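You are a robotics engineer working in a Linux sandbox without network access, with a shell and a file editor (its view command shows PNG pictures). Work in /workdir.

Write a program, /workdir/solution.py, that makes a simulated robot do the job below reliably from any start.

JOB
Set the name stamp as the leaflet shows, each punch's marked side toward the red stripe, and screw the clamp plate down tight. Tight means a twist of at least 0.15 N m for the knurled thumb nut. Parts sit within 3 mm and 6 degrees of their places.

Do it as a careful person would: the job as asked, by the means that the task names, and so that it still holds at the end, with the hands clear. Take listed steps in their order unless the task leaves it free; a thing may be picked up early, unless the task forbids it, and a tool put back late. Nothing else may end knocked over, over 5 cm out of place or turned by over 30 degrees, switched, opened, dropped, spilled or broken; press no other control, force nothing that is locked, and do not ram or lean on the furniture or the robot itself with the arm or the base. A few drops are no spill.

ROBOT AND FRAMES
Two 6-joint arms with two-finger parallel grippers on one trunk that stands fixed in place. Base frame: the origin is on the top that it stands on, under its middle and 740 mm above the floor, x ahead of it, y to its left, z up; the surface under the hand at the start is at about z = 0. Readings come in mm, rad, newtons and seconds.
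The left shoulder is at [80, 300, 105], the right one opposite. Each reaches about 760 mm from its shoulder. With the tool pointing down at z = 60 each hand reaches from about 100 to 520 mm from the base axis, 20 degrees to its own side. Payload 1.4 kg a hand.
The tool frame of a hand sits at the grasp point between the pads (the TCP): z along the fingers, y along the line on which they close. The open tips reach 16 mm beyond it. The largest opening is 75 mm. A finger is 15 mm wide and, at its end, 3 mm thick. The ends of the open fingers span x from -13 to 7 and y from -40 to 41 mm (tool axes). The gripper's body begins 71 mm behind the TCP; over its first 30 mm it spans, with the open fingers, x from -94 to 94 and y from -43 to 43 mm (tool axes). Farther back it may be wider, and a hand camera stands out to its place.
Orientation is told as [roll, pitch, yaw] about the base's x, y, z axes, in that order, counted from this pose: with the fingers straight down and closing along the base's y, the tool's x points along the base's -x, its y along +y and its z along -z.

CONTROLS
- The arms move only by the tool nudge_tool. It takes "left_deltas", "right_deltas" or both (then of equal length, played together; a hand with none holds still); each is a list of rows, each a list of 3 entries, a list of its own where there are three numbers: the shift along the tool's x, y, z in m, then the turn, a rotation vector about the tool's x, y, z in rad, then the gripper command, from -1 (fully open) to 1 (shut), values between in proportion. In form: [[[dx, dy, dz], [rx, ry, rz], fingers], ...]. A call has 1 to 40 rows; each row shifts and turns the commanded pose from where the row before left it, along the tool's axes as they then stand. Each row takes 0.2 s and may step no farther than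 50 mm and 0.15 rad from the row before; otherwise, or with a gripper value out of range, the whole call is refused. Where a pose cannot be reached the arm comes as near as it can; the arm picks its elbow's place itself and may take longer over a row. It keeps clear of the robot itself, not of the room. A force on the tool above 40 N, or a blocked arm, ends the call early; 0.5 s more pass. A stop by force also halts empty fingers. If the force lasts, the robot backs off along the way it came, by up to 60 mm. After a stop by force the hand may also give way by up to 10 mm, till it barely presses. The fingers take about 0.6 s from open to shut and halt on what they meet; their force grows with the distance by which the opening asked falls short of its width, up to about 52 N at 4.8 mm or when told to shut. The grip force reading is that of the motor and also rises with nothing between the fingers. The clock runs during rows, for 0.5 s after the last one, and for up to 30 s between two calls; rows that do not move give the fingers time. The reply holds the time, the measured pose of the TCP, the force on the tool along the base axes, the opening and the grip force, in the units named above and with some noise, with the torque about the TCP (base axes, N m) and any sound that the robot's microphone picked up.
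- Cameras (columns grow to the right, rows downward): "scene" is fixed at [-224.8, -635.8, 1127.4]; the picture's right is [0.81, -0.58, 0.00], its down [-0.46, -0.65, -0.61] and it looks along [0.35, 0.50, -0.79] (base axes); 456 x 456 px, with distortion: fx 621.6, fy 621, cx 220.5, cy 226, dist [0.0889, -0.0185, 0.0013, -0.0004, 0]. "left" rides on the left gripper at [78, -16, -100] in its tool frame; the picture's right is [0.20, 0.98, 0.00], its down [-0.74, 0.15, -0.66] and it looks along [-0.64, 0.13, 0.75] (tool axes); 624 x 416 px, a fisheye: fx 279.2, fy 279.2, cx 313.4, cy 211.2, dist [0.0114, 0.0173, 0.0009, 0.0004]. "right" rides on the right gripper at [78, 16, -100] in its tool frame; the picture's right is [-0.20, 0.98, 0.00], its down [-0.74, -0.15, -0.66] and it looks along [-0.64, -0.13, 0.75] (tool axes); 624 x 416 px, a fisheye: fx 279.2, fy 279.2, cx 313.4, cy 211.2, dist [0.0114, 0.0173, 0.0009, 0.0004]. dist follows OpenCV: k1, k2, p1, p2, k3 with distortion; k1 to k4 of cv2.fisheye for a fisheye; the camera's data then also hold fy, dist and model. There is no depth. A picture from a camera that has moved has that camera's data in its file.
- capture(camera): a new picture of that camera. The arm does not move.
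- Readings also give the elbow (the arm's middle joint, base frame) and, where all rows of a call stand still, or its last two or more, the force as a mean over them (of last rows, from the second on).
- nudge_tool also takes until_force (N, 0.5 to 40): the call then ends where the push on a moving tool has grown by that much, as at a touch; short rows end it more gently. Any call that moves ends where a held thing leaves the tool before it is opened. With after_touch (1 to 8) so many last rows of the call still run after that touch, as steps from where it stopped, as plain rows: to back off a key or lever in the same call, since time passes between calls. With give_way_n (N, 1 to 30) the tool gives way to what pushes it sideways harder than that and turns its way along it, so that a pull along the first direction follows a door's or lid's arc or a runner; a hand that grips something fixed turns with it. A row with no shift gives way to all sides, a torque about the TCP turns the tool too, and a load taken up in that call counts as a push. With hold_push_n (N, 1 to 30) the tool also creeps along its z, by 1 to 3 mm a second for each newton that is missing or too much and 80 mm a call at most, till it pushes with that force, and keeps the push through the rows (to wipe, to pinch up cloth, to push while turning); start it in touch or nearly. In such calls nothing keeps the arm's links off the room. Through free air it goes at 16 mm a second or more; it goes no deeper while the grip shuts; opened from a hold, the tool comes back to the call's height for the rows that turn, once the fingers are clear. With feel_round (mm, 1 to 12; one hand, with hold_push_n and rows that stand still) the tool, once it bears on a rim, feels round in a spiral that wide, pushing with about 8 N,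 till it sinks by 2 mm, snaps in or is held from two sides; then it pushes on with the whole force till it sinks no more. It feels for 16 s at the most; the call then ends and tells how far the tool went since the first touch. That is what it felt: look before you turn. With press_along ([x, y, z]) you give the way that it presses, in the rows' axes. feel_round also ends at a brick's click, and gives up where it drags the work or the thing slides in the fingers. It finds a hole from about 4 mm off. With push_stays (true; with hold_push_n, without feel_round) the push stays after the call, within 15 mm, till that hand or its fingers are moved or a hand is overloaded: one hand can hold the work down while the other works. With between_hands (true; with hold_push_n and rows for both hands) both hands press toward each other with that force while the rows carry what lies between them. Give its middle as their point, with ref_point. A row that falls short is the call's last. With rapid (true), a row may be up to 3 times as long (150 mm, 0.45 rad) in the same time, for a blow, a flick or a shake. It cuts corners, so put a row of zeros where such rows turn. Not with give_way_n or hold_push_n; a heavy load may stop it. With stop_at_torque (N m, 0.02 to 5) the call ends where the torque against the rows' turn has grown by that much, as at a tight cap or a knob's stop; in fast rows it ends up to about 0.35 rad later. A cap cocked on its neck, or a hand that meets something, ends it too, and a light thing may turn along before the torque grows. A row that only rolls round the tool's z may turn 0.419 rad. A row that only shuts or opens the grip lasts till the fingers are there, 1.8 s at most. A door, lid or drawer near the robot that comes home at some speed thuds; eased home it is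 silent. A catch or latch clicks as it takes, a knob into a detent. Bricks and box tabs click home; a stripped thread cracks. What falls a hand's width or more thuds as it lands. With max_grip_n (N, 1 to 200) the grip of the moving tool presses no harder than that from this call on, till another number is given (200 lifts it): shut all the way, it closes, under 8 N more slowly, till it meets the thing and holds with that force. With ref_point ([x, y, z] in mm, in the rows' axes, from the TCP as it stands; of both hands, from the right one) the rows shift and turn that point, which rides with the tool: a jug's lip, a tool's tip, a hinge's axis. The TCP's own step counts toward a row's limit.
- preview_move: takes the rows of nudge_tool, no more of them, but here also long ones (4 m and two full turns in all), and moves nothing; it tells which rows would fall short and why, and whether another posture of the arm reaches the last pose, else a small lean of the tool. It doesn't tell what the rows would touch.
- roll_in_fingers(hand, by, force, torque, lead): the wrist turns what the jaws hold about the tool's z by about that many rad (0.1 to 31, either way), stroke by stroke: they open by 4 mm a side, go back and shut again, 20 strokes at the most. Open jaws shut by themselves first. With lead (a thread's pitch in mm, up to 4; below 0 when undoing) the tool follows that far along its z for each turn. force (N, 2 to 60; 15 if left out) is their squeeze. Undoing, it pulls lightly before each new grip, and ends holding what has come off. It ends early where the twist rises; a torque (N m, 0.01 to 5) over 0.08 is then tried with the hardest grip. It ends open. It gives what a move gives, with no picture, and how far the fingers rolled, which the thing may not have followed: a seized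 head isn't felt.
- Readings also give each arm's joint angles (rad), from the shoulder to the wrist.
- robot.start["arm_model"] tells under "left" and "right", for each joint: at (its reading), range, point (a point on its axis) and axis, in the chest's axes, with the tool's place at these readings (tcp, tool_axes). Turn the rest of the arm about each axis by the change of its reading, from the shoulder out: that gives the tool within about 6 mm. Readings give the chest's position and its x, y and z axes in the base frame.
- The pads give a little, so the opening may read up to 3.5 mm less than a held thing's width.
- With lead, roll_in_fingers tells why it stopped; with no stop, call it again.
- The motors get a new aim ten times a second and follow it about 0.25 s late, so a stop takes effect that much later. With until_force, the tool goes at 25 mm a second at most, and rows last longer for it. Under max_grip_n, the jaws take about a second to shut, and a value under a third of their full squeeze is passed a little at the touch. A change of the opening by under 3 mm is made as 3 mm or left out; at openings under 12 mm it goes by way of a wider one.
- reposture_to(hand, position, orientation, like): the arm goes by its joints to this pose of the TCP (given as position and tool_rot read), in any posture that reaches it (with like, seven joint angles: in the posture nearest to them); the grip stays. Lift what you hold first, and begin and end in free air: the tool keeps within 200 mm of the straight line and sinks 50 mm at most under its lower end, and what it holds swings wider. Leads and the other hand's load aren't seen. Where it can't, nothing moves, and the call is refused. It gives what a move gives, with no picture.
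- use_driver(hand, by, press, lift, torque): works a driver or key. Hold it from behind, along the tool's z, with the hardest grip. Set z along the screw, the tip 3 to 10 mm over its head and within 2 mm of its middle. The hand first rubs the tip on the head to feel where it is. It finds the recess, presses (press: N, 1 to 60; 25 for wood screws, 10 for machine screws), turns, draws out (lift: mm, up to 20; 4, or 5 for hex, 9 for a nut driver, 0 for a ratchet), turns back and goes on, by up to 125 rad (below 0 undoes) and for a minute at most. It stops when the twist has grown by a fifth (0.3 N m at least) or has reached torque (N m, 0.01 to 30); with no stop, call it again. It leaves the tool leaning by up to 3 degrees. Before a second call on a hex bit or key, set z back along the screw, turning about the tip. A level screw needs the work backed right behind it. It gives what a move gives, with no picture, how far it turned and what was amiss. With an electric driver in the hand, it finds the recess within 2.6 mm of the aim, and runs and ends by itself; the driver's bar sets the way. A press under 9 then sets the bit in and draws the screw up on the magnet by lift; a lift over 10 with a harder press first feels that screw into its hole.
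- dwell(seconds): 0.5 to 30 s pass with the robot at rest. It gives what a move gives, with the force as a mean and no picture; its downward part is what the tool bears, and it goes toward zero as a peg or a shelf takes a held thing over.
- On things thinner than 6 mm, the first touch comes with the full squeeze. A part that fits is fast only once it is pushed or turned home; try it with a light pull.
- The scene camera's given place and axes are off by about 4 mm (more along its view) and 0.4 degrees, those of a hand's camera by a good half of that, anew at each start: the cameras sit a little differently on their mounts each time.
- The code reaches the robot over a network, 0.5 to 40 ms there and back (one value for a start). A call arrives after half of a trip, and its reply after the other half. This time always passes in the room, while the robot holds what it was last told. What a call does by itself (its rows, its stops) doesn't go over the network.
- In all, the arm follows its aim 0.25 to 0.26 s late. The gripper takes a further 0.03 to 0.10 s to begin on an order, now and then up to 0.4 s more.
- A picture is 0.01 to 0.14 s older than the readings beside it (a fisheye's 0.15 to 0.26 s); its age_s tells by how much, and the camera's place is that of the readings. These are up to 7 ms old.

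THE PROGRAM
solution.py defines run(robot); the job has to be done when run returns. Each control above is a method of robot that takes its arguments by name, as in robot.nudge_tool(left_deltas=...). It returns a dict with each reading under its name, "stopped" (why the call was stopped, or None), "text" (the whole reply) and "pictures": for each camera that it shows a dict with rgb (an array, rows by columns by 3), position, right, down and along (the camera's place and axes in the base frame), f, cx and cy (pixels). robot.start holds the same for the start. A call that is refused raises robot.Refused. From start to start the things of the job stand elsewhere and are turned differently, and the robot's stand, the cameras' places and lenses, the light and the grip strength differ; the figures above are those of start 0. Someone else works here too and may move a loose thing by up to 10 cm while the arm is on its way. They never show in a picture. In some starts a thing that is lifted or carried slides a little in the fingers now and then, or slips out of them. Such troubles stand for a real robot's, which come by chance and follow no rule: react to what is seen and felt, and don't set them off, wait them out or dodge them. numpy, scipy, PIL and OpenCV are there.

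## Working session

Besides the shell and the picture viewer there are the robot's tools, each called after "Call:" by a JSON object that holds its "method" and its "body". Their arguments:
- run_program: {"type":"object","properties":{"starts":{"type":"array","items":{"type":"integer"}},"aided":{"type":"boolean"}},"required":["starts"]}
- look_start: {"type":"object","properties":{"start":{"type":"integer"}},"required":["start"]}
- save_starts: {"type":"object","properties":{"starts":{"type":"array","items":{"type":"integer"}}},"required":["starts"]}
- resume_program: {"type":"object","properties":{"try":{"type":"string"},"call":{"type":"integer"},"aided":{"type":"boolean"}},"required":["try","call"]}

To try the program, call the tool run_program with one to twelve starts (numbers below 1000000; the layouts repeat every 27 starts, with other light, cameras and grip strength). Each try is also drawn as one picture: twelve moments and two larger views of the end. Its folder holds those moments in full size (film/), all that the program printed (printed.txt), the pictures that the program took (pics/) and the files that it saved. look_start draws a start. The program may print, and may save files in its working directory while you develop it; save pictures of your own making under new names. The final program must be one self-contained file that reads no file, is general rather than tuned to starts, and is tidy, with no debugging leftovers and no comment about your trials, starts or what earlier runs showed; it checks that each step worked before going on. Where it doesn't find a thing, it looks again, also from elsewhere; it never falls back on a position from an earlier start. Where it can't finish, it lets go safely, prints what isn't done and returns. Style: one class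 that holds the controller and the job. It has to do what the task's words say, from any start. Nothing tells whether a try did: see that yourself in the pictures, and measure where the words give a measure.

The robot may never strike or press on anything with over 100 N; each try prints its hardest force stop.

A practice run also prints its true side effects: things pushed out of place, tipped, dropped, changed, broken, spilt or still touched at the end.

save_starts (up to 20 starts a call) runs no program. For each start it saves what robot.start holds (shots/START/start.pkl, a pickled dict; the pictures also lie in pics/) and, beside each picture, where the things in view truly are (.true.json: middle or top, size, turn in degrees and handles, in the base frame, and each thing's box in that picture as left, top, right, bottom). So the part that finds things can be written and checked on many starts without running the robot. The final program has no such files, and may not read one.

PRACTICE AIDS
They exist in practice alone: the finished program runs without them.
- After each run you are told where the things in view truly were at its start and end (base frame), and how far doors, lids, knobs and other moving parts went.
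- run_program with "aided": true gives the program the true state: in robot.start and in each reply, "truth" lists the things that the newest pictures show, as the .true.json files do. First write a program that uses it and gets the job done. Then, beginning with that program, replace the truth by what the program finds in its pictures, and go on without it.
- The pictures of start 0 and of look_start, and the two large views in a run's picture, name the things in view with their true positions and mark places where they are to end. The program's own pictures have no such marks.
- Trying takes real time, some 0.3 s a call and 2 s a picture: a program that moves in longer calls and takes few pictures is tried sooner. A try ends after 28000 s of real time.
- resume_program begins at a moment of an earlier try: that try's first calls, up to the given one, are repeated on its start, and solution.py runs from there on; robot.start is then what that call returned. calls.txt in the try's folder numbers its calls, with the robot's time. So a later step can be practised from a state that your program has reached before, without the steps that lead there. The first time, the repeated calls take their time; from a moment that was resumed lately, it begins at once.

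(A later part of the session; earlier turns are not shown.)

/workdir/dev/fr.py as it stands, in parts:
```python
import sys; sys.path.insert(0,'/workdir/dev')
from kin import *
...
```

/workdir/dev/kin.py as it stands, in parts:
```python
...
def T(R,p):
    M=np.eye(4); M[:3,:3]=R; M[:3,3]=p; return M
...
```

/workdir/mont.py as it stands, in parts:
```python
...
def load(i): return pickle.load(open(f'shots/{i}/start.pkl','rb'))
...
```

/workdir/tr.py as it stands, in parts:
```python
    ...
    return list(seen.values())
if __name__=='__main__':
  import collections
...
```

Call:
{"method": "run_program", "body": {"starts": [0,14,25], "aided": true}}

```text
start 0: the program ran to its end; ended at 152 s after 151 calls; force stops 0; side effects: none; picture: runs/007_start0/film.png
truly, at the start (base frame, mm): letter punch middle [223.0, -336.0, 25.0], turned -54.0 degrees; letter punch middle [398.0, 201.0, 25.0], turned -53.0 degrees; letter punch middle [160.0, 103.0, 16.0], turned -21.0 degrees; letter punch middle [318.0, 99.0, 25.0], turned 90.0 degrees; letter punch middle [342.0, 156.0, 25.0], turned 174.0 degrees; letter punch middle [493.0, -276.0, 25.0], turned 100.0 degrees; letter punch middle [437.0, 258.0, 25.0], turned -17.0 degrees; letter punch middle [444.0, 96.0, 25.0], turned 41.0 degrees; letter punch middle [236.0, 225.0, 25.0], turned 177.0 degrees; letter punch middle [477.0, -12.0, 25.0], turned -133.0 degrees; letter punch middle [165.0, -53.0, 16.0], turned -60.0 degrees; letter punch middle [442.0, 15.0, 25.0], turned -61.0 degrees; clamp plate middle [260.0, 0.0, 22.0], turned -90.0 degrees; knurled thumb nut middle [488.0, 32.0, 14.0], turned 168.0 degrees; knurled thumb nut middle [467.0, -143.0, 14.0], turned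 55.0 degrees; spare punch middle [326.0, -276.0, 25.0], turned -85.0 degrees
truly, at the end (base frame, mm): letter punch middle [223.0, -336.0, 25.0], turned -54.0 degrees; letter punch middle [398.0, 201.0, 25.0], turned -53.0 degrees; letter punch middle [160.0, 103.0, 16.0], turned -21.0 degrees; letter punch middle [318.0, 99.0, 25.0], turned 90.0 degrees; letter punch middle [170.0, -259.0, 16.0], turned -154.0 degrees; letter punch middle [342.0, 156.0, 25.0], turned 174.0 degrees; letter punch middle [493.0, -276.0, 25.0], turned 100.0 degrees; letter punch middle [437.0, 258.0, 25.0], turned -17.0 degrees; letter punch middle [444.0, 96.0, 25.0], turned 41.0 degrees; letter punch middle [236.0, 225.0, 25.0], turned 177.0 degrees; letter punch middle [477.0, -12.0, 25.0], turned -133.0 degrees; letter punch middle [165.0, -53.0, 16.0], turned -60.0 degrees; letter punch middle [442.0, 15.0, 25.0], turned -61.0 degrees; clamp plate middle [260.0, 0.0, 22.0], turned -90.0 degrees; knurled thumb nut middle [488.0, 32.0, 14.0], turned 168.0 degrees; knurled thumb nut middle [467.0, -143.0, 14.0], turned 55.0 degrees

start 14: the program ran to its end; ended at 149 s after 151 calls; force stops 0; side effects: none; picture: runs/007_start14/film.png
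truly, at the start (base frame, mm): letter punch middle [102.0, -179.0, 8.0], turned 69.0 degrees; letter punch middle [375.0, 191.0, 25.0], turned 150.0 degrees; letter punch middle [93.0, 130.0, 8.0], turned -134.0 degrees; letter punch middle [376.0, 233.0, 25.0], turned -172.0 degrees; letter punch middle [169.0, -242.0, 25.0], turned -65.0 degrees; letter punch middle [391.0, 74.0, 25.0], turned -170.0 degrees; letter punch middle [361.0, -343.0, 25.0], turned 134.0 degrees; letter punch middle [269.0, 315.0, 25.0], turned 81.0 degrees; letter punch middle [265.0, 30.0, 25.0], turned 116.0 degrees; letter punch middle [105.0, 191.0, 8.0], turned 76.0 degrees; letter punch middle [418.0, 209.0, 25.0], turned 16.0 degrees; letter punch middle [101.0, -105.0, 8.0], turned -91.0 degrees; letter punch middle [427.0, -126.0, 25.0], turned 115.0 degrees; clamp plate middle [210.0, 0.0, 22.0], turned -90.0 degrees; knurled thumb nut middle [442.0, 140.0, 14.0], turned 154.0 degrees; knurled thumb nut middle [429.0, -200.0, 14.0], turned 86.0 degrees
truly, at the end (base frame, mm): letter punch middle [102.0, -179.0, 8.0], turned 69.0 degrees; letter punch middle [375.0, 191.0, 25.0], turned 150.0 degrees; letter punch middle [93.0, 130.0, 8.0], turned -134.0 degrees; letter punch middle [376.0, 233.0, 25.0], turned -172.0 degrees; letter punch middle [169.0, -242.0, 25.0], turned -65.0 degrees; letter punch middle [391.0, 74.0, 25.0], turned -170.0 degrees; letter punch middle [361.0, -343.0, 25.0], turned 134.0 degrees; letter punch middle [269.0, 315.0, 25.0], turned 81.0 degrees; letter punch middle [265.0, 30.0, 25.0], turned 116.0 degrees; letter punch middle [105.0, 191.0, 8.0], turned 76.0 degrees; letter punch middle [418.0, 209.0, 25.0], turned 16.0 degrees;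 letter punch middle [101.0, -105.0, 8.0], turned -91.0 degrees; letter punch middle [427.0, -126.0, 25.0], turned 115.0 degrees; clamp plate middle [210.0, 0.0, 22.0], turned -90.0 degrees; knurled thumb nut middle [442.0, 140.0, 14.0], turned 154.0 degrees; knurled thumb nut middle [429.0, -200.0, 14.0], turned 86.0 degrees
REACH row 12 (row 12: the arm would meet the robot's body; short by 1.0 mm and 0.105 rad)

start 25: the program ran to its end; ended at 150 s after 151 calls; force stops 0; side effects: none; picture: runs/007_start25/film.png
truly, at the start (base frame, mm): letter punch middle [271.0, -275.0, 25.0], turned 113.0 degrees; letter punch middle [521.0, 105.0, 8.0], turned 83.0 degrees; letter punch middle [196.0, 389.0, 25.0], turned -165.0 degrees; letter punch middle [492.0, 223.0, 25.0], turned 55.0 degrees; letter punch middle [210.0, -275.0, 25.0], turned 148.0 degrees; letter punch middle [383.0, 282.0, 25.0], turned 67.0 degrees; letter punch middle [502.0, -203.0, 25.0], turned -154.0 degrees; letter punch middle [378.0, 364.0, 25.0], turned 53.0 degrees; letter punch middle [486.0, -74.0, 25.0], turned 117.0 degrees; letter punch middle [271.0, 385.0, 25.0], turned 157.0 degrees; letter punch middle [313.0, 199.0, 25.0], turned -21.0 degrees; letter punch middle [152.0, -128.0, 8.0], turned 70.0 degrees; letter punch middle [444.0, 2.0, 25.0], turned -86.0 degrees; clamp plate middle [260.0, 50.0, 22.0], turned -90.0 degrees; knurled thumb nut middle [437.0, 278.0, 14.0], turned -142.0 degrees; knurled thumb nut middle [475.0, -34.0, 14.0], turned -88.0 degrees
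truly, at the end (base frame, mm): letter punch middle [271.0, -275.0, 25.0], turned 113.0 degrees; letter punch middle [521.0, 105.0, 8.0], turned 83.0 degrees; letter punch middle [196.0, 389.0, 25.0], turned -165.0 degrees; letter punch middle [492.0, 223.0, 25.0], turned 55.0 degrees; letter punch middle [210.0, -275.0, 25.0], turned 148.0 degrees; letter punch middle [383.0, 282.0, 25.0], turned 67.0 degrees; letter punch middle [502.0, -203.0, 25.0], turned -154.0 degrees; letter punch middle [378.0, 364.0, 25.0], turned 53.0 degrees; letter punch middle [486.0, -74.0, 25.0], turned 117.0 degrees; letter punch middle [271.0, 385.0, 25.0], turned 157.0 degrees; letter punch middle [313.0, 199.0, 25.0], turned -21.0 degrees; letter punch middle [152.0, -128.0, 8.0], turned 70.0 degrees; letter punch middle [444.0, 2.0, 25.0], turned -86.0 degrees; clamp plate middle [260.0, 50.0, 22.0], turned -90.0 degrees; knurled thumb nut middle [437.0, 278.0, 14.0], turned -142.0 degrees; knurled thumb nut middle [475.0, -34.0, 14.0], turned -88.0 degrees
```

```bash
cd /workdir; cat > dev/cam.py <<'E'
import numpy as np, cv2, pickle
from kin import *
def campose(p):
    R=np.array([p['right'],p['down'],p['along']]).T
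    U,_,V=np.linalg.svd(R); return T(U@V,p['position'])
def proj(p,M,X):
    c=(np.asarray(X,float)-M[:3,3])@M[:3,:3]; d=p['dist']
    if p['model']=='fisheye':
        r=np.hypot(c[...,0],c[...,1])+1e-9; th=np.arctan2(r,c[...,2]); t2=th*th
        k=th*(1+t2*(d[0]+t2*(d[1]+t2*(d[2]+t2*d[3]))))/r
        x,y=c[...,0]*k,c[...,1]*k
    else:
        a,b=c[...,0]/c[...,2],c[...,1]/c[...,2]; r2=a*a+b*b; k=1+r2*(d[0]+r2*(d[1]+r2*d[4]))
        x=a*k+2*d[2]*a*b+d[3]*(r2+2*a*a); y=b*k+d[2]*(r2+2*b*b)+2*d[3]*a*b
    return np.stack([p['f']*x+p['cx'],p['fy']*y+p['cy']],-1)
def ortho(p,M,z,x0,x1,y0,y1,s):
    xs=np.arange(x1,x0,-1/s); ys=np.arange(y1,y0,-1/s)
    X=np.stack(np.broadcast_arrays(xs[:,None],ys[None,:],z),-1); uv=proj(p,M,X).astype(np.float32)
    return cv2.remap(p['rgb'],uv[...,0],uv[...,1],cv2.INTER_CUBIC)
def pics(run):
    return [(c,r['pictures'][c],last,r.get('truth')) for k,c,r,last in pickle.load(open(run+'/log.pkl','rb')) if k=='pic']
def save(n,im,s=1): cv2.imwrite('/workdir/v/'+n+'.png',cv2.resize(np.ascontiguousarray(im),None,fx=s,fy=s,interpolation=cv2.INTER_CUBIC)[:,:,::-1])
def grid(ims,n):
    ims=list(ims)+[np.zeros_like(ims[0])]*(-len(ims)%n)
    return np.vstack([np.hstack(ims[i:i+n]) for i in range(0,len(ims),n)])
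E
python3 - <<'E'
import sys; sys.path.insert(0,'dev')
from cam import *
O=[]
for r in ['007_start0','007_start25']:
    c,p,_,_=pics('runs/'+r)[1]
    o=ortho(p,campose(p),9,0,700,-500,500,1)
    for x in range(0,700,100): o[699-x,::4]=255
    for y in range(-500,500,100): o[::4,499-y]=255
    O.append(o)
save('a',np.vstack(O))
P=pics('runs/007_start0')
save('b',grid([P[i][1]['rgb'] for i in range(3,72,8)],3))
E
```

```text
(no output)
```

View /workdir/v/a.png

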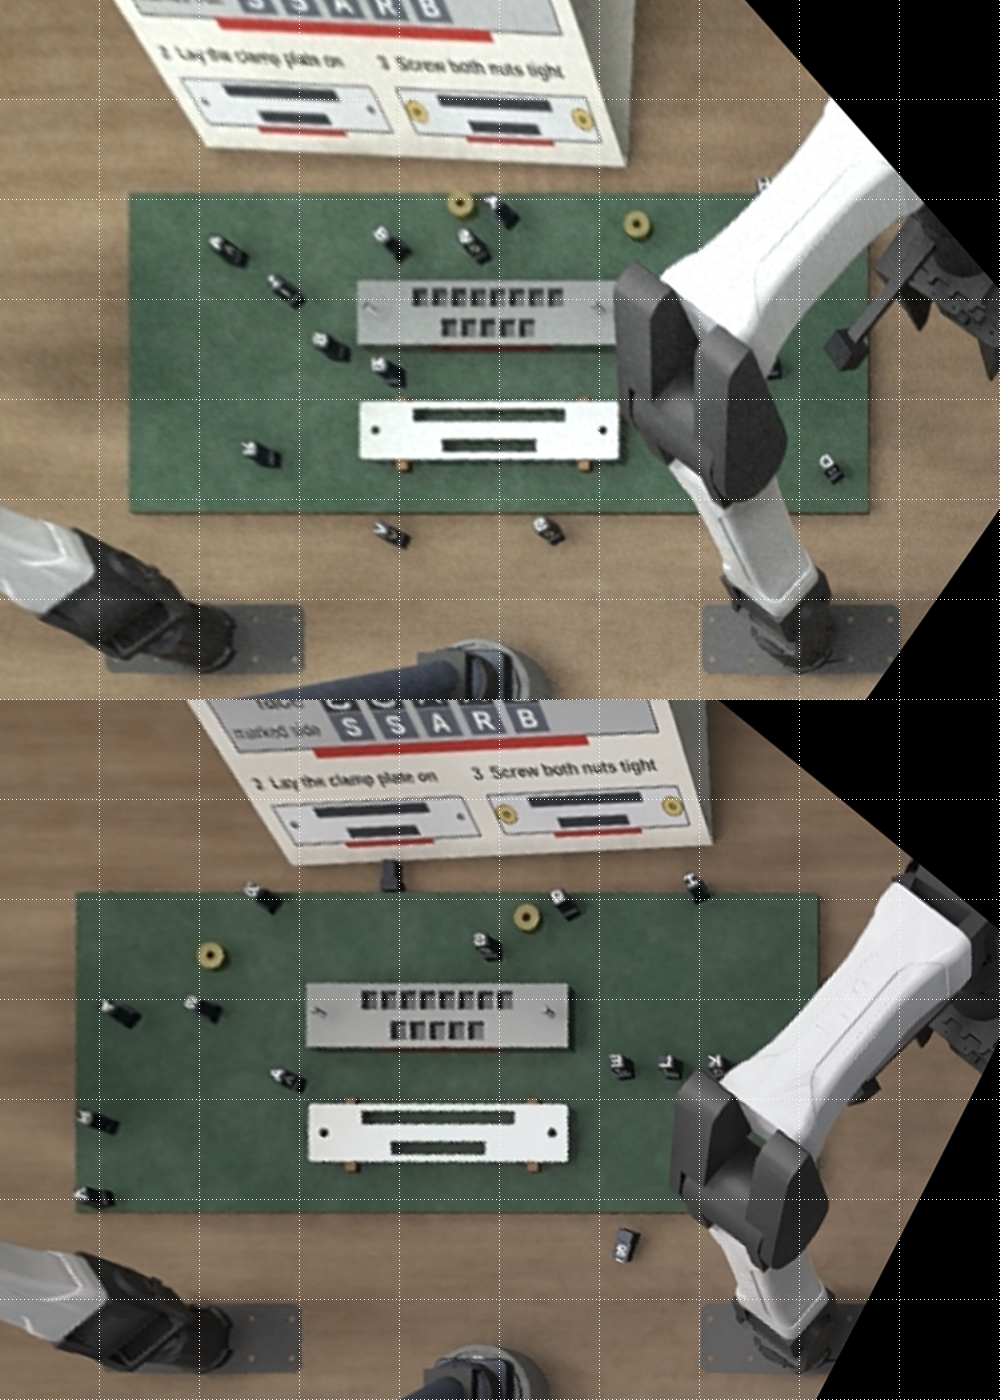

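View /workdir/v/b.png

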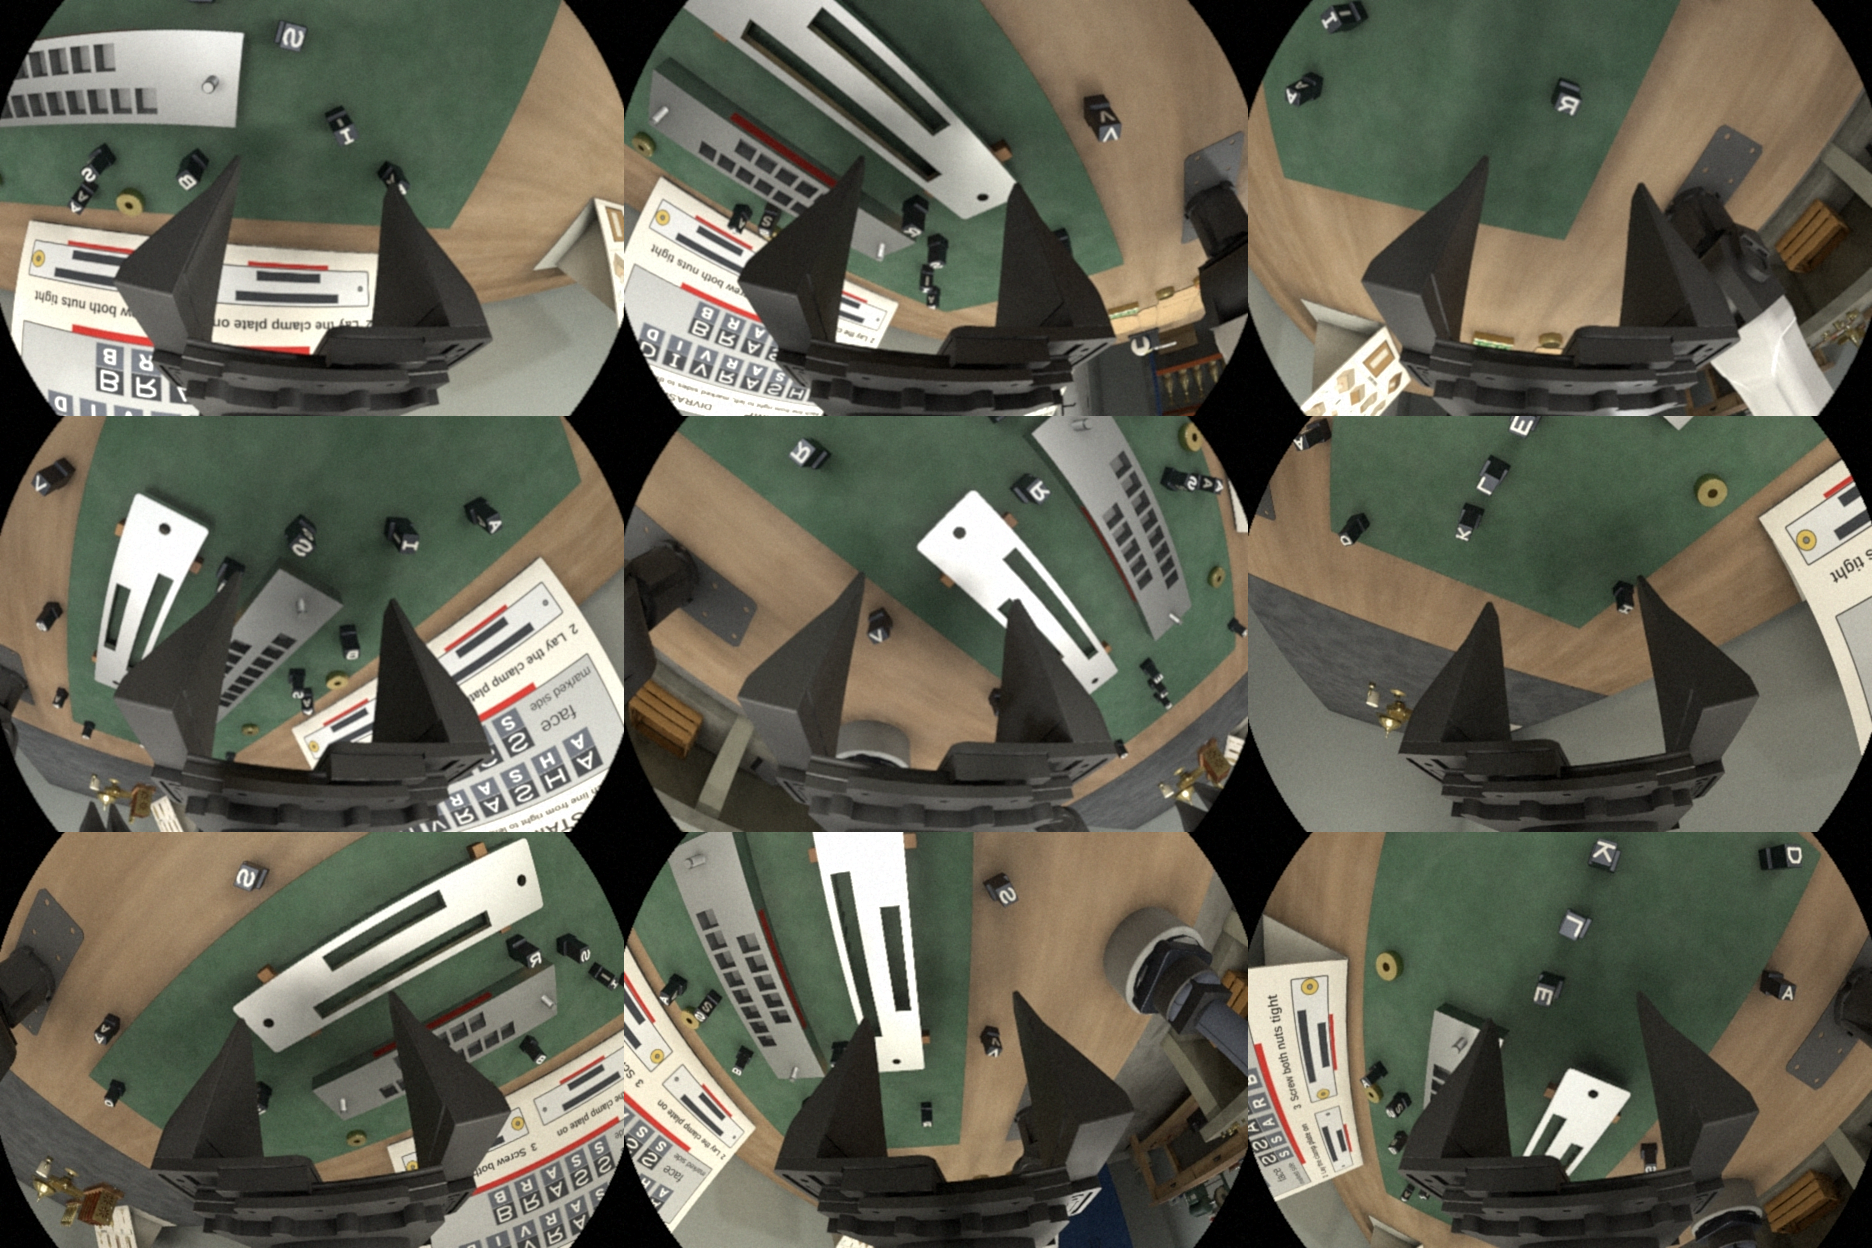

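```bash
cd /workdir; cat > dev/ba.py <<'E'
import sys; sys.path.insert(0,'/workdir/dev')
from cam import *
from scipy.optimize import least_squares
from scipy.ndimage import map_coordinates, gaussian_filter1d
import json
# frame: origin at plate centre on table
G0=dict(mx0=-74,mx1=246,my=370,mz=9.4,hc=118,hx=31,hy=129,hz=25,ax=15,pitch=19.3,px=9.5,py=8,cx=28,cy=127,sx=15,sw=6.7,sl=76,ss=47)
PZ=25.4
def segs(g):
    S=[]
    def rect(kind,x0,x1,y0,y1,z,sign,cut=0):
        S.extend([(kind,(x0,y0+cut,z),(x0,y1-cut,z),(sign,0,0)),(kind,(x1,y0+cut,z),(x1,y1-cut,z),(-sign,0,0)),(kind,(x0+cut,y0,z),(x1-cut,y0,z),(0,sign,0)),(kind,(x0+cut,y1,z),(x1-cut,y1,z),(0,-sign,0))])
    rect(0,g['mx0'],g['mx1'],-g['my'],g['my'],g['mz'],1,4)
    rect(1,g['hc']-g['hx'],g['hc']+g['hx'],-g['hy'],g['hy'],g['hz'],1,2)
    rect(2,-g['cx'],g['cx'],-g['cy'],g['cy'],PZ,1,5)
    rect(3,g['sx']-g['sw'],g['sx']+g['sw'],-g['sl'],g['sl'],PZ,-1,2)
    rect(3,-g['sx']-g['sw'],-g['sx']+g['sw'],-g['ss'],g['ss'],PZ,-1,2)
    for sx,n in ((1,8),(-1,5)):
        for i in range(n):
            x=g['hc']+sx*g['ax']; y=(i-(n-1)/2)*g['pitch']
            rect(4,x-g['px'],x+g['px'],y-g['py'],y+g['py'],g['hz'],-1,2.5)
    return S
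NS=[max(3,int(np.linalg.norm(np.subtract(b,a))/(8 if k==0 else 4))) for k,a,b,n in segs(G0)]
def samples(g):
    K,X,Tn,N=[],[],[],[]
    for (k,a,b,n),m in zip(segs(g),NS):
        a,b=np.array(a,float),np.array(b,float)
        X.append(a+np.linspace(0,1,m)[:,None]*(b-a)); K+=[k]*m; Tn+=[(b-a)/np.linalg.norm(b-a)]*m; N+=[n]*m
    return np.array(K),np.vstack(X),np.array(Tn),np.array(N,float)
def gmask(P):
    A=np.array([p['rgb'].mean(2) for p in P]); m=np.percentile(A,90,axis=0)<105
    m&=np.percentile(np.array([np.ptp(cv2.blur(p['rgb'],(3,3)),axis=2) for p in P]),90,axis=0)<15
    return cv2.dilate(m.astype(np.uint8),np.ones((9,9)))>0
def feats(p):
    a=cv2.GaussianBlur(p['rgb'].astype(np.float32),(0,0),.6); r,g,b=a.transpose(2,0,1)
    return dict(G=(g-r)/(g+r+20)*200,L=(r+b)/2)
def delta(M,d): return M@T(Ro.from_rotvec(d[3:]).as_matrix(),d[:3])
def measure(p,F,mask,M,smp,W,kinds):
    K,X,Tn,N=smp; X=X.copy(); c=M[:3,3]
    out=((c-X)*N).sum(1)<0
    X[(K==0)&out,2]=0
    u=proj(p,M,X); t=proj(p,M,X+Tn*.5)-u; t/=np.linalg.norm(t,axis=1)[:,None]+1e-9; n=t[:,::-1]*[1,-1]
    n*=np.sign(((proj(p,M,X+N*.5)-u)*n).sum(1))[:,None]
    wall=-((proj(p,M,X-[0,0,5])-u)*n).sum(1)
    ok=np.isin(K,kinds)&(u[:,0]>3)&(u[:,0]<620)&(u[:,1]>3)&(u[:,1]<412)&(((X-c)@M[:3,2])>0)
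    ok&=(K!=4)|((wall>2)&(np.linalg.norm(X-c,axis=1)<200))
    ok[ok]&=~mask[u[ok,1].astype(int),u[ok,0].astype(int)]
    i=np.nonzero(ok)[0]; s=np.arange(-W-1,W+1.01,.5)
    pts=u[i,None]+s[None,:,None]*n[i,None]; co=[pts[...,1],pts[...,0]]
    pr=np.where((K[i]==0)[:,None],map_coordinates(F['G'],co,order=1,mode='nearest'),map_coordinates(F['L'],co,order=1,mode='nearest'))
    d=gaussian_filter1d(pr,1.5,axis=1,order=1)*2
    d*=1-map_coordinates(mask.astype(np.float32),co,order=0,cval=1)
    j=d[:,2:-2].argmax(1)+2; r=np.arange(len(i)); a,b,cc=d[r,j-1],d[r,j],d[r,j+1]
    off=s[j]+.5*np.clip((a-cc)/(2*(a-2*b+cc)-1e-9),-1,1)
    good=(b>6)&(b>=a)&(b>=cc)
    i=i[good]
    return i,(K[i]==0)&out[i],u[i]+off[good,None]*n[i],n[i],ok.sum()
def resid(p,M,smp,m):
    i,low,u,n,_=m; X=smp[1][i].copy(); X[low,2]=0
    return ((proj(p,M,X)-u)*n).sum(1)
def fit(p,F,mask,M,smp,sched=((25,(0,2)),(14,(0,1,2)),(7,(0,1,2)),(3,(0,1,2,3,4)),(2,(0,1,2,3,4)))):
    M0=M
    for W,kinds in sched:
        m=measure(p,F,mask,M,smp,W,kinds)
        d0=np.linalg.inv(M0)@M; d0=np.r_[d0[:3,3],Ro.from_matrix(d0[:3,:3]).as_rotvec()]
        f=lambda d: np.r_[resid(p,delta(M0,d),smp,m),d[:3]/20*max(1,W/5),d[3:]/.1*max(1,W/5)]
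        M=delta(M0,least_squares(f,d0,loss='cauchy',f_scale=max(.4,W/6),x_scale=[1,1,1,.005,.005,.005],max_nfev=15).x)
    return M,m
def draw(p,M,smp,m=None,s=2):
    im=cv2.resize(p['rgb'],None,fx=s,fy=s,interpolation=cv2.INTER_CUBIC)
    for u in proj(p,M,smp[1]):
        if abs(u).max()<2000: cv2.circle(im,tuple(np.round((u+.5)*s-.5).astype(int)),1,(255,0,255),-1)
    return im
if __name__=='__main__':
    D=[]
    for run in ['007_start0','007_start14','007_start25']:
        P=pics('runs/'+run); pl=[t for t in P[0][3] if t['name']=='clamp plate'][0]['centre']
        for h in SG:
            Q=[x for x in P if x[0]==h]; mask=gmask([x[1] for x in Q])
            for _,p,last,_ in Q:
                M=campose(p); M[:2,3]-=pl[:2]
                D.append(dict(run=run,h=h,p=p,F=feats(p),mask=mask,M0=M,M=M,last=last,pl=pl))
    g=dict(G0)
    for it in range(3):
        smp=samples(g)
        for d in D:
            d['M'],d['m']=fit(d['p'],d['F'],d['mask'],d['M'] if it and d['q']>.6 else d['M0'],smp)
            d['q']=(abs(resid(d['p'],d['M'],smp,d['m']))<1).sum()/max(30,d['m'][4])
        E=[d for d in D if d['q']>(.45 if it==0 else .6) and len(d['m'][0])>200]; keys=[k for k in g if k not in('cy',)]
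        for gn in range(3):
            smp=samples(g); dS=[samples({**g,k:g[k]+.01}) for k in keys]
            H=np.eye(len(keys))*1e-3; b=np.zeros(len(keys)); st=[]
            for d in E:
                r=resid(d['p'],d['M'],smp,d['m']); w=1/(1+(r/.5)**2)
                Jg=np.array([(resid(d['p'],d['M'],s_,d['m'])-r)/.01 for s_ in dS]).T
                Jp=np.array([(resid(d['p'],delta(d['M'],e*1e-4),smp,d['m'])-r)/1e-4 for e in np.eye(6)]).T
                A=np.linalg.inv(Jp.T*w@Jp); B=Jg.T*w@Jp
                H+=Jg.T*w@Jg-B@A@B.T; b+=Jg.T*w@r-B@A@(Jp.T*w@r); st.append((A,B,Jp.T*w@r))
            x=-np.linalg.solve(H,b)
            for k,v in zip(keys,x): g[k]+=v
            for d,(A,B,c) in zip(E,st): d['M']=delta(d['M'],-A@(c+B.T@x))
        print(len(E),len(D),np.median([d['q'] for d in D]),{k:round(float(v),2) for k,v in g.items()})
    smp=samples(g)
    save('a',grid([draw(d['p'],d['M'],smp) for d in (D[1],D[9],D[50],D[100])],2),.75)
    for d in D: del d['F']
    pickle.dump((g,D),open('dev/ba.pkl','wb'))
E
time python3 dev/ba.py
```

```text
2 216 0.0587776116924099 {'mx0': -72.67, 'mx1': 237.62, 'my': 362.03, 'mz': 9.51, 'hc': 118.99, 'hx': 31.14, 'hy': 122.8, 'hz': 21.24, 'ax': 15.01, 'pitch': 19.96, 'px': 9.51, 'py': 7.67, 'cx': 27.58, 'cy': 127.0, 'sx': 14.66, 'sw': 6.63, 'sl': 76.56, 'ss': 48.91}
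0 216 0.0701231381483137 {'mx0': -72.67, 'mx1': 237.62, 'my': 362.03, 'mz': 9.51, 'hc': 118.99, 'hx': 31.14, 'hy': 122.8, 'hz': 21.24, 'ax': 15.01, 'pitch': 19.96, 'px': 9.51, 'py': 7.67, 'cx': 27.58, 'cy': 127.0, 'sx': 14.66, 'sw': 6.63, 'sl': 76.56, 'ss': 48.91}
0 216 0.0701231381483137 {'mx0': -72.67, 'mx1': 237.62, 'my': 362.03, 'mz': 9.51, 'hc': 118.99, 'hx': 31.14, 'hy': 122.8, 'hz': 21.24, 'ax': 15.01, 'pitch': 19.96, 'px': 9.51, 'py': 7.67, 'cx': 27.58, 'cy': 127.0, 'sx': 14.66, 'sw': 6.63, 'sl': 76.56, 'ss': 48.91}
real	0m32.775s
user	0m30.924s
sys	0m1.880s
```

View /workdir/v/a.png

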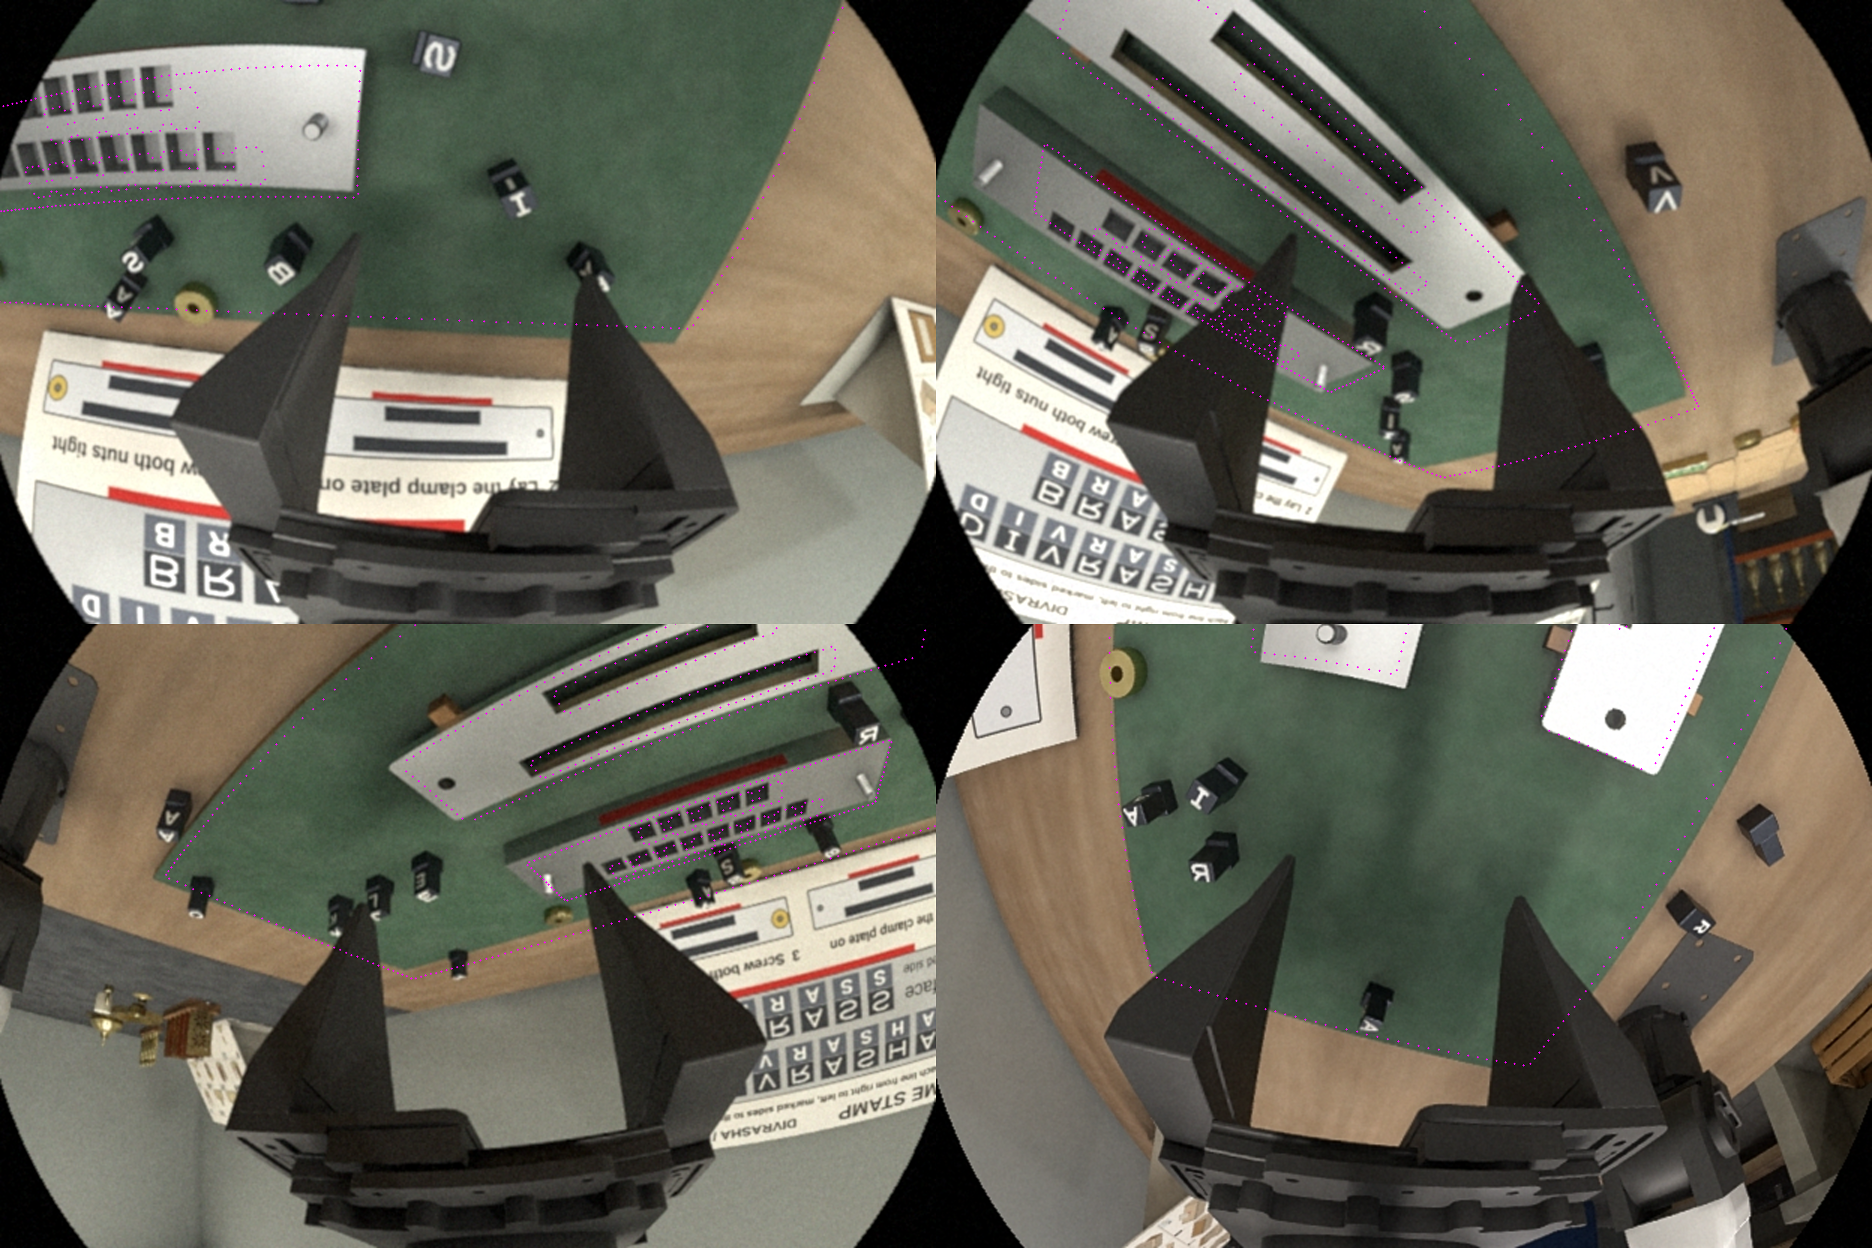

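```bash
cd /workdir; python3 - <<'E'
s=open('dev/ba.py').read()
a=s.index("        f=lambda d: np.r_"); b=s.index("    return M,m")
s=s[:a]+'''        pw=np.r_[[1/20]*3,[1/.1]*3]**2*max(1,W/5)**2
        for sc in (W/2,W/3,W/5,W/6):
            r=resid(p,delta(M0,d0),smp,m); w=1/(1+(r/max(.4,sc))**2)
            J=np.array([(resid(p,delta(M0,d0+e*1e-4),smp,m)-r)/1e-4 for e in np.eye(6)]).T
            d0=d0-np.linalg.solve(J.T*w@J+np.diag(pw),J.T*w@r+pw*d0)
        M=delta(M0,d0)
'''+s[b:]
s=s.replace("((25,(0,2)),(14","((30,(0,2)),(20,(0,2)),(14")
open('dev/ba.py','w').write(s)
E
time python3 dev/ba.py
```

```text
185 216 0.8563733776466207 {'mx0': -74.1, 'mx1': 244.06, 'my': 368.64, 'mz': 8.7, 'hc': 114.94, 'hx': 31.09, 'hy': 128.0, 'hz': 27.26, 'ax': 14.93, 'pitch': 19.01, 'px': 9.08, 'py': 7.62, 'cx': 28.17, 'cy': 127.0, 'sx': 14.97, 'sw': 6.73, 'sl': 75.06, 'ss': 46.58}
185 216 0.9723228752393578 {'mx0': -74.09, 'mx1': 243.74, 'my': 368.35, 'mz': 8.78, 'hc': 114.59, 'hx': 31.1, 'hy': 127.87, 'hz': 27.56, 'ax': 14.95, 'pitch': 18.97, 'px': 9.13, 'py': 7.57, 'cx': 28.16, 'cy': 127.0, 'sx': 14.97, 'sw': 6.73, 'sl': 75.0, 'ss': 46.55}
185 216 0.972068017004251 {'mx0': -74.09, 'mx1': 243.73, 'my': 368.34, 'mz': 8.78, 'hc': 114.59, 'hx': 31.1, 'hy': 127.87, 'hz': 27.56, 'ax': 14.94, 'pitch': 18.97, 'px': 9.14, 'py': 7.57, 'cx': 28.16, 'cy': 127.0, 'sx': 14.97, 'sw': 6.73, 'sl': 75.0, 'ss': 46.55}
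real	0m42.532s
user	0m40.808s
sys	0m1.812s
```

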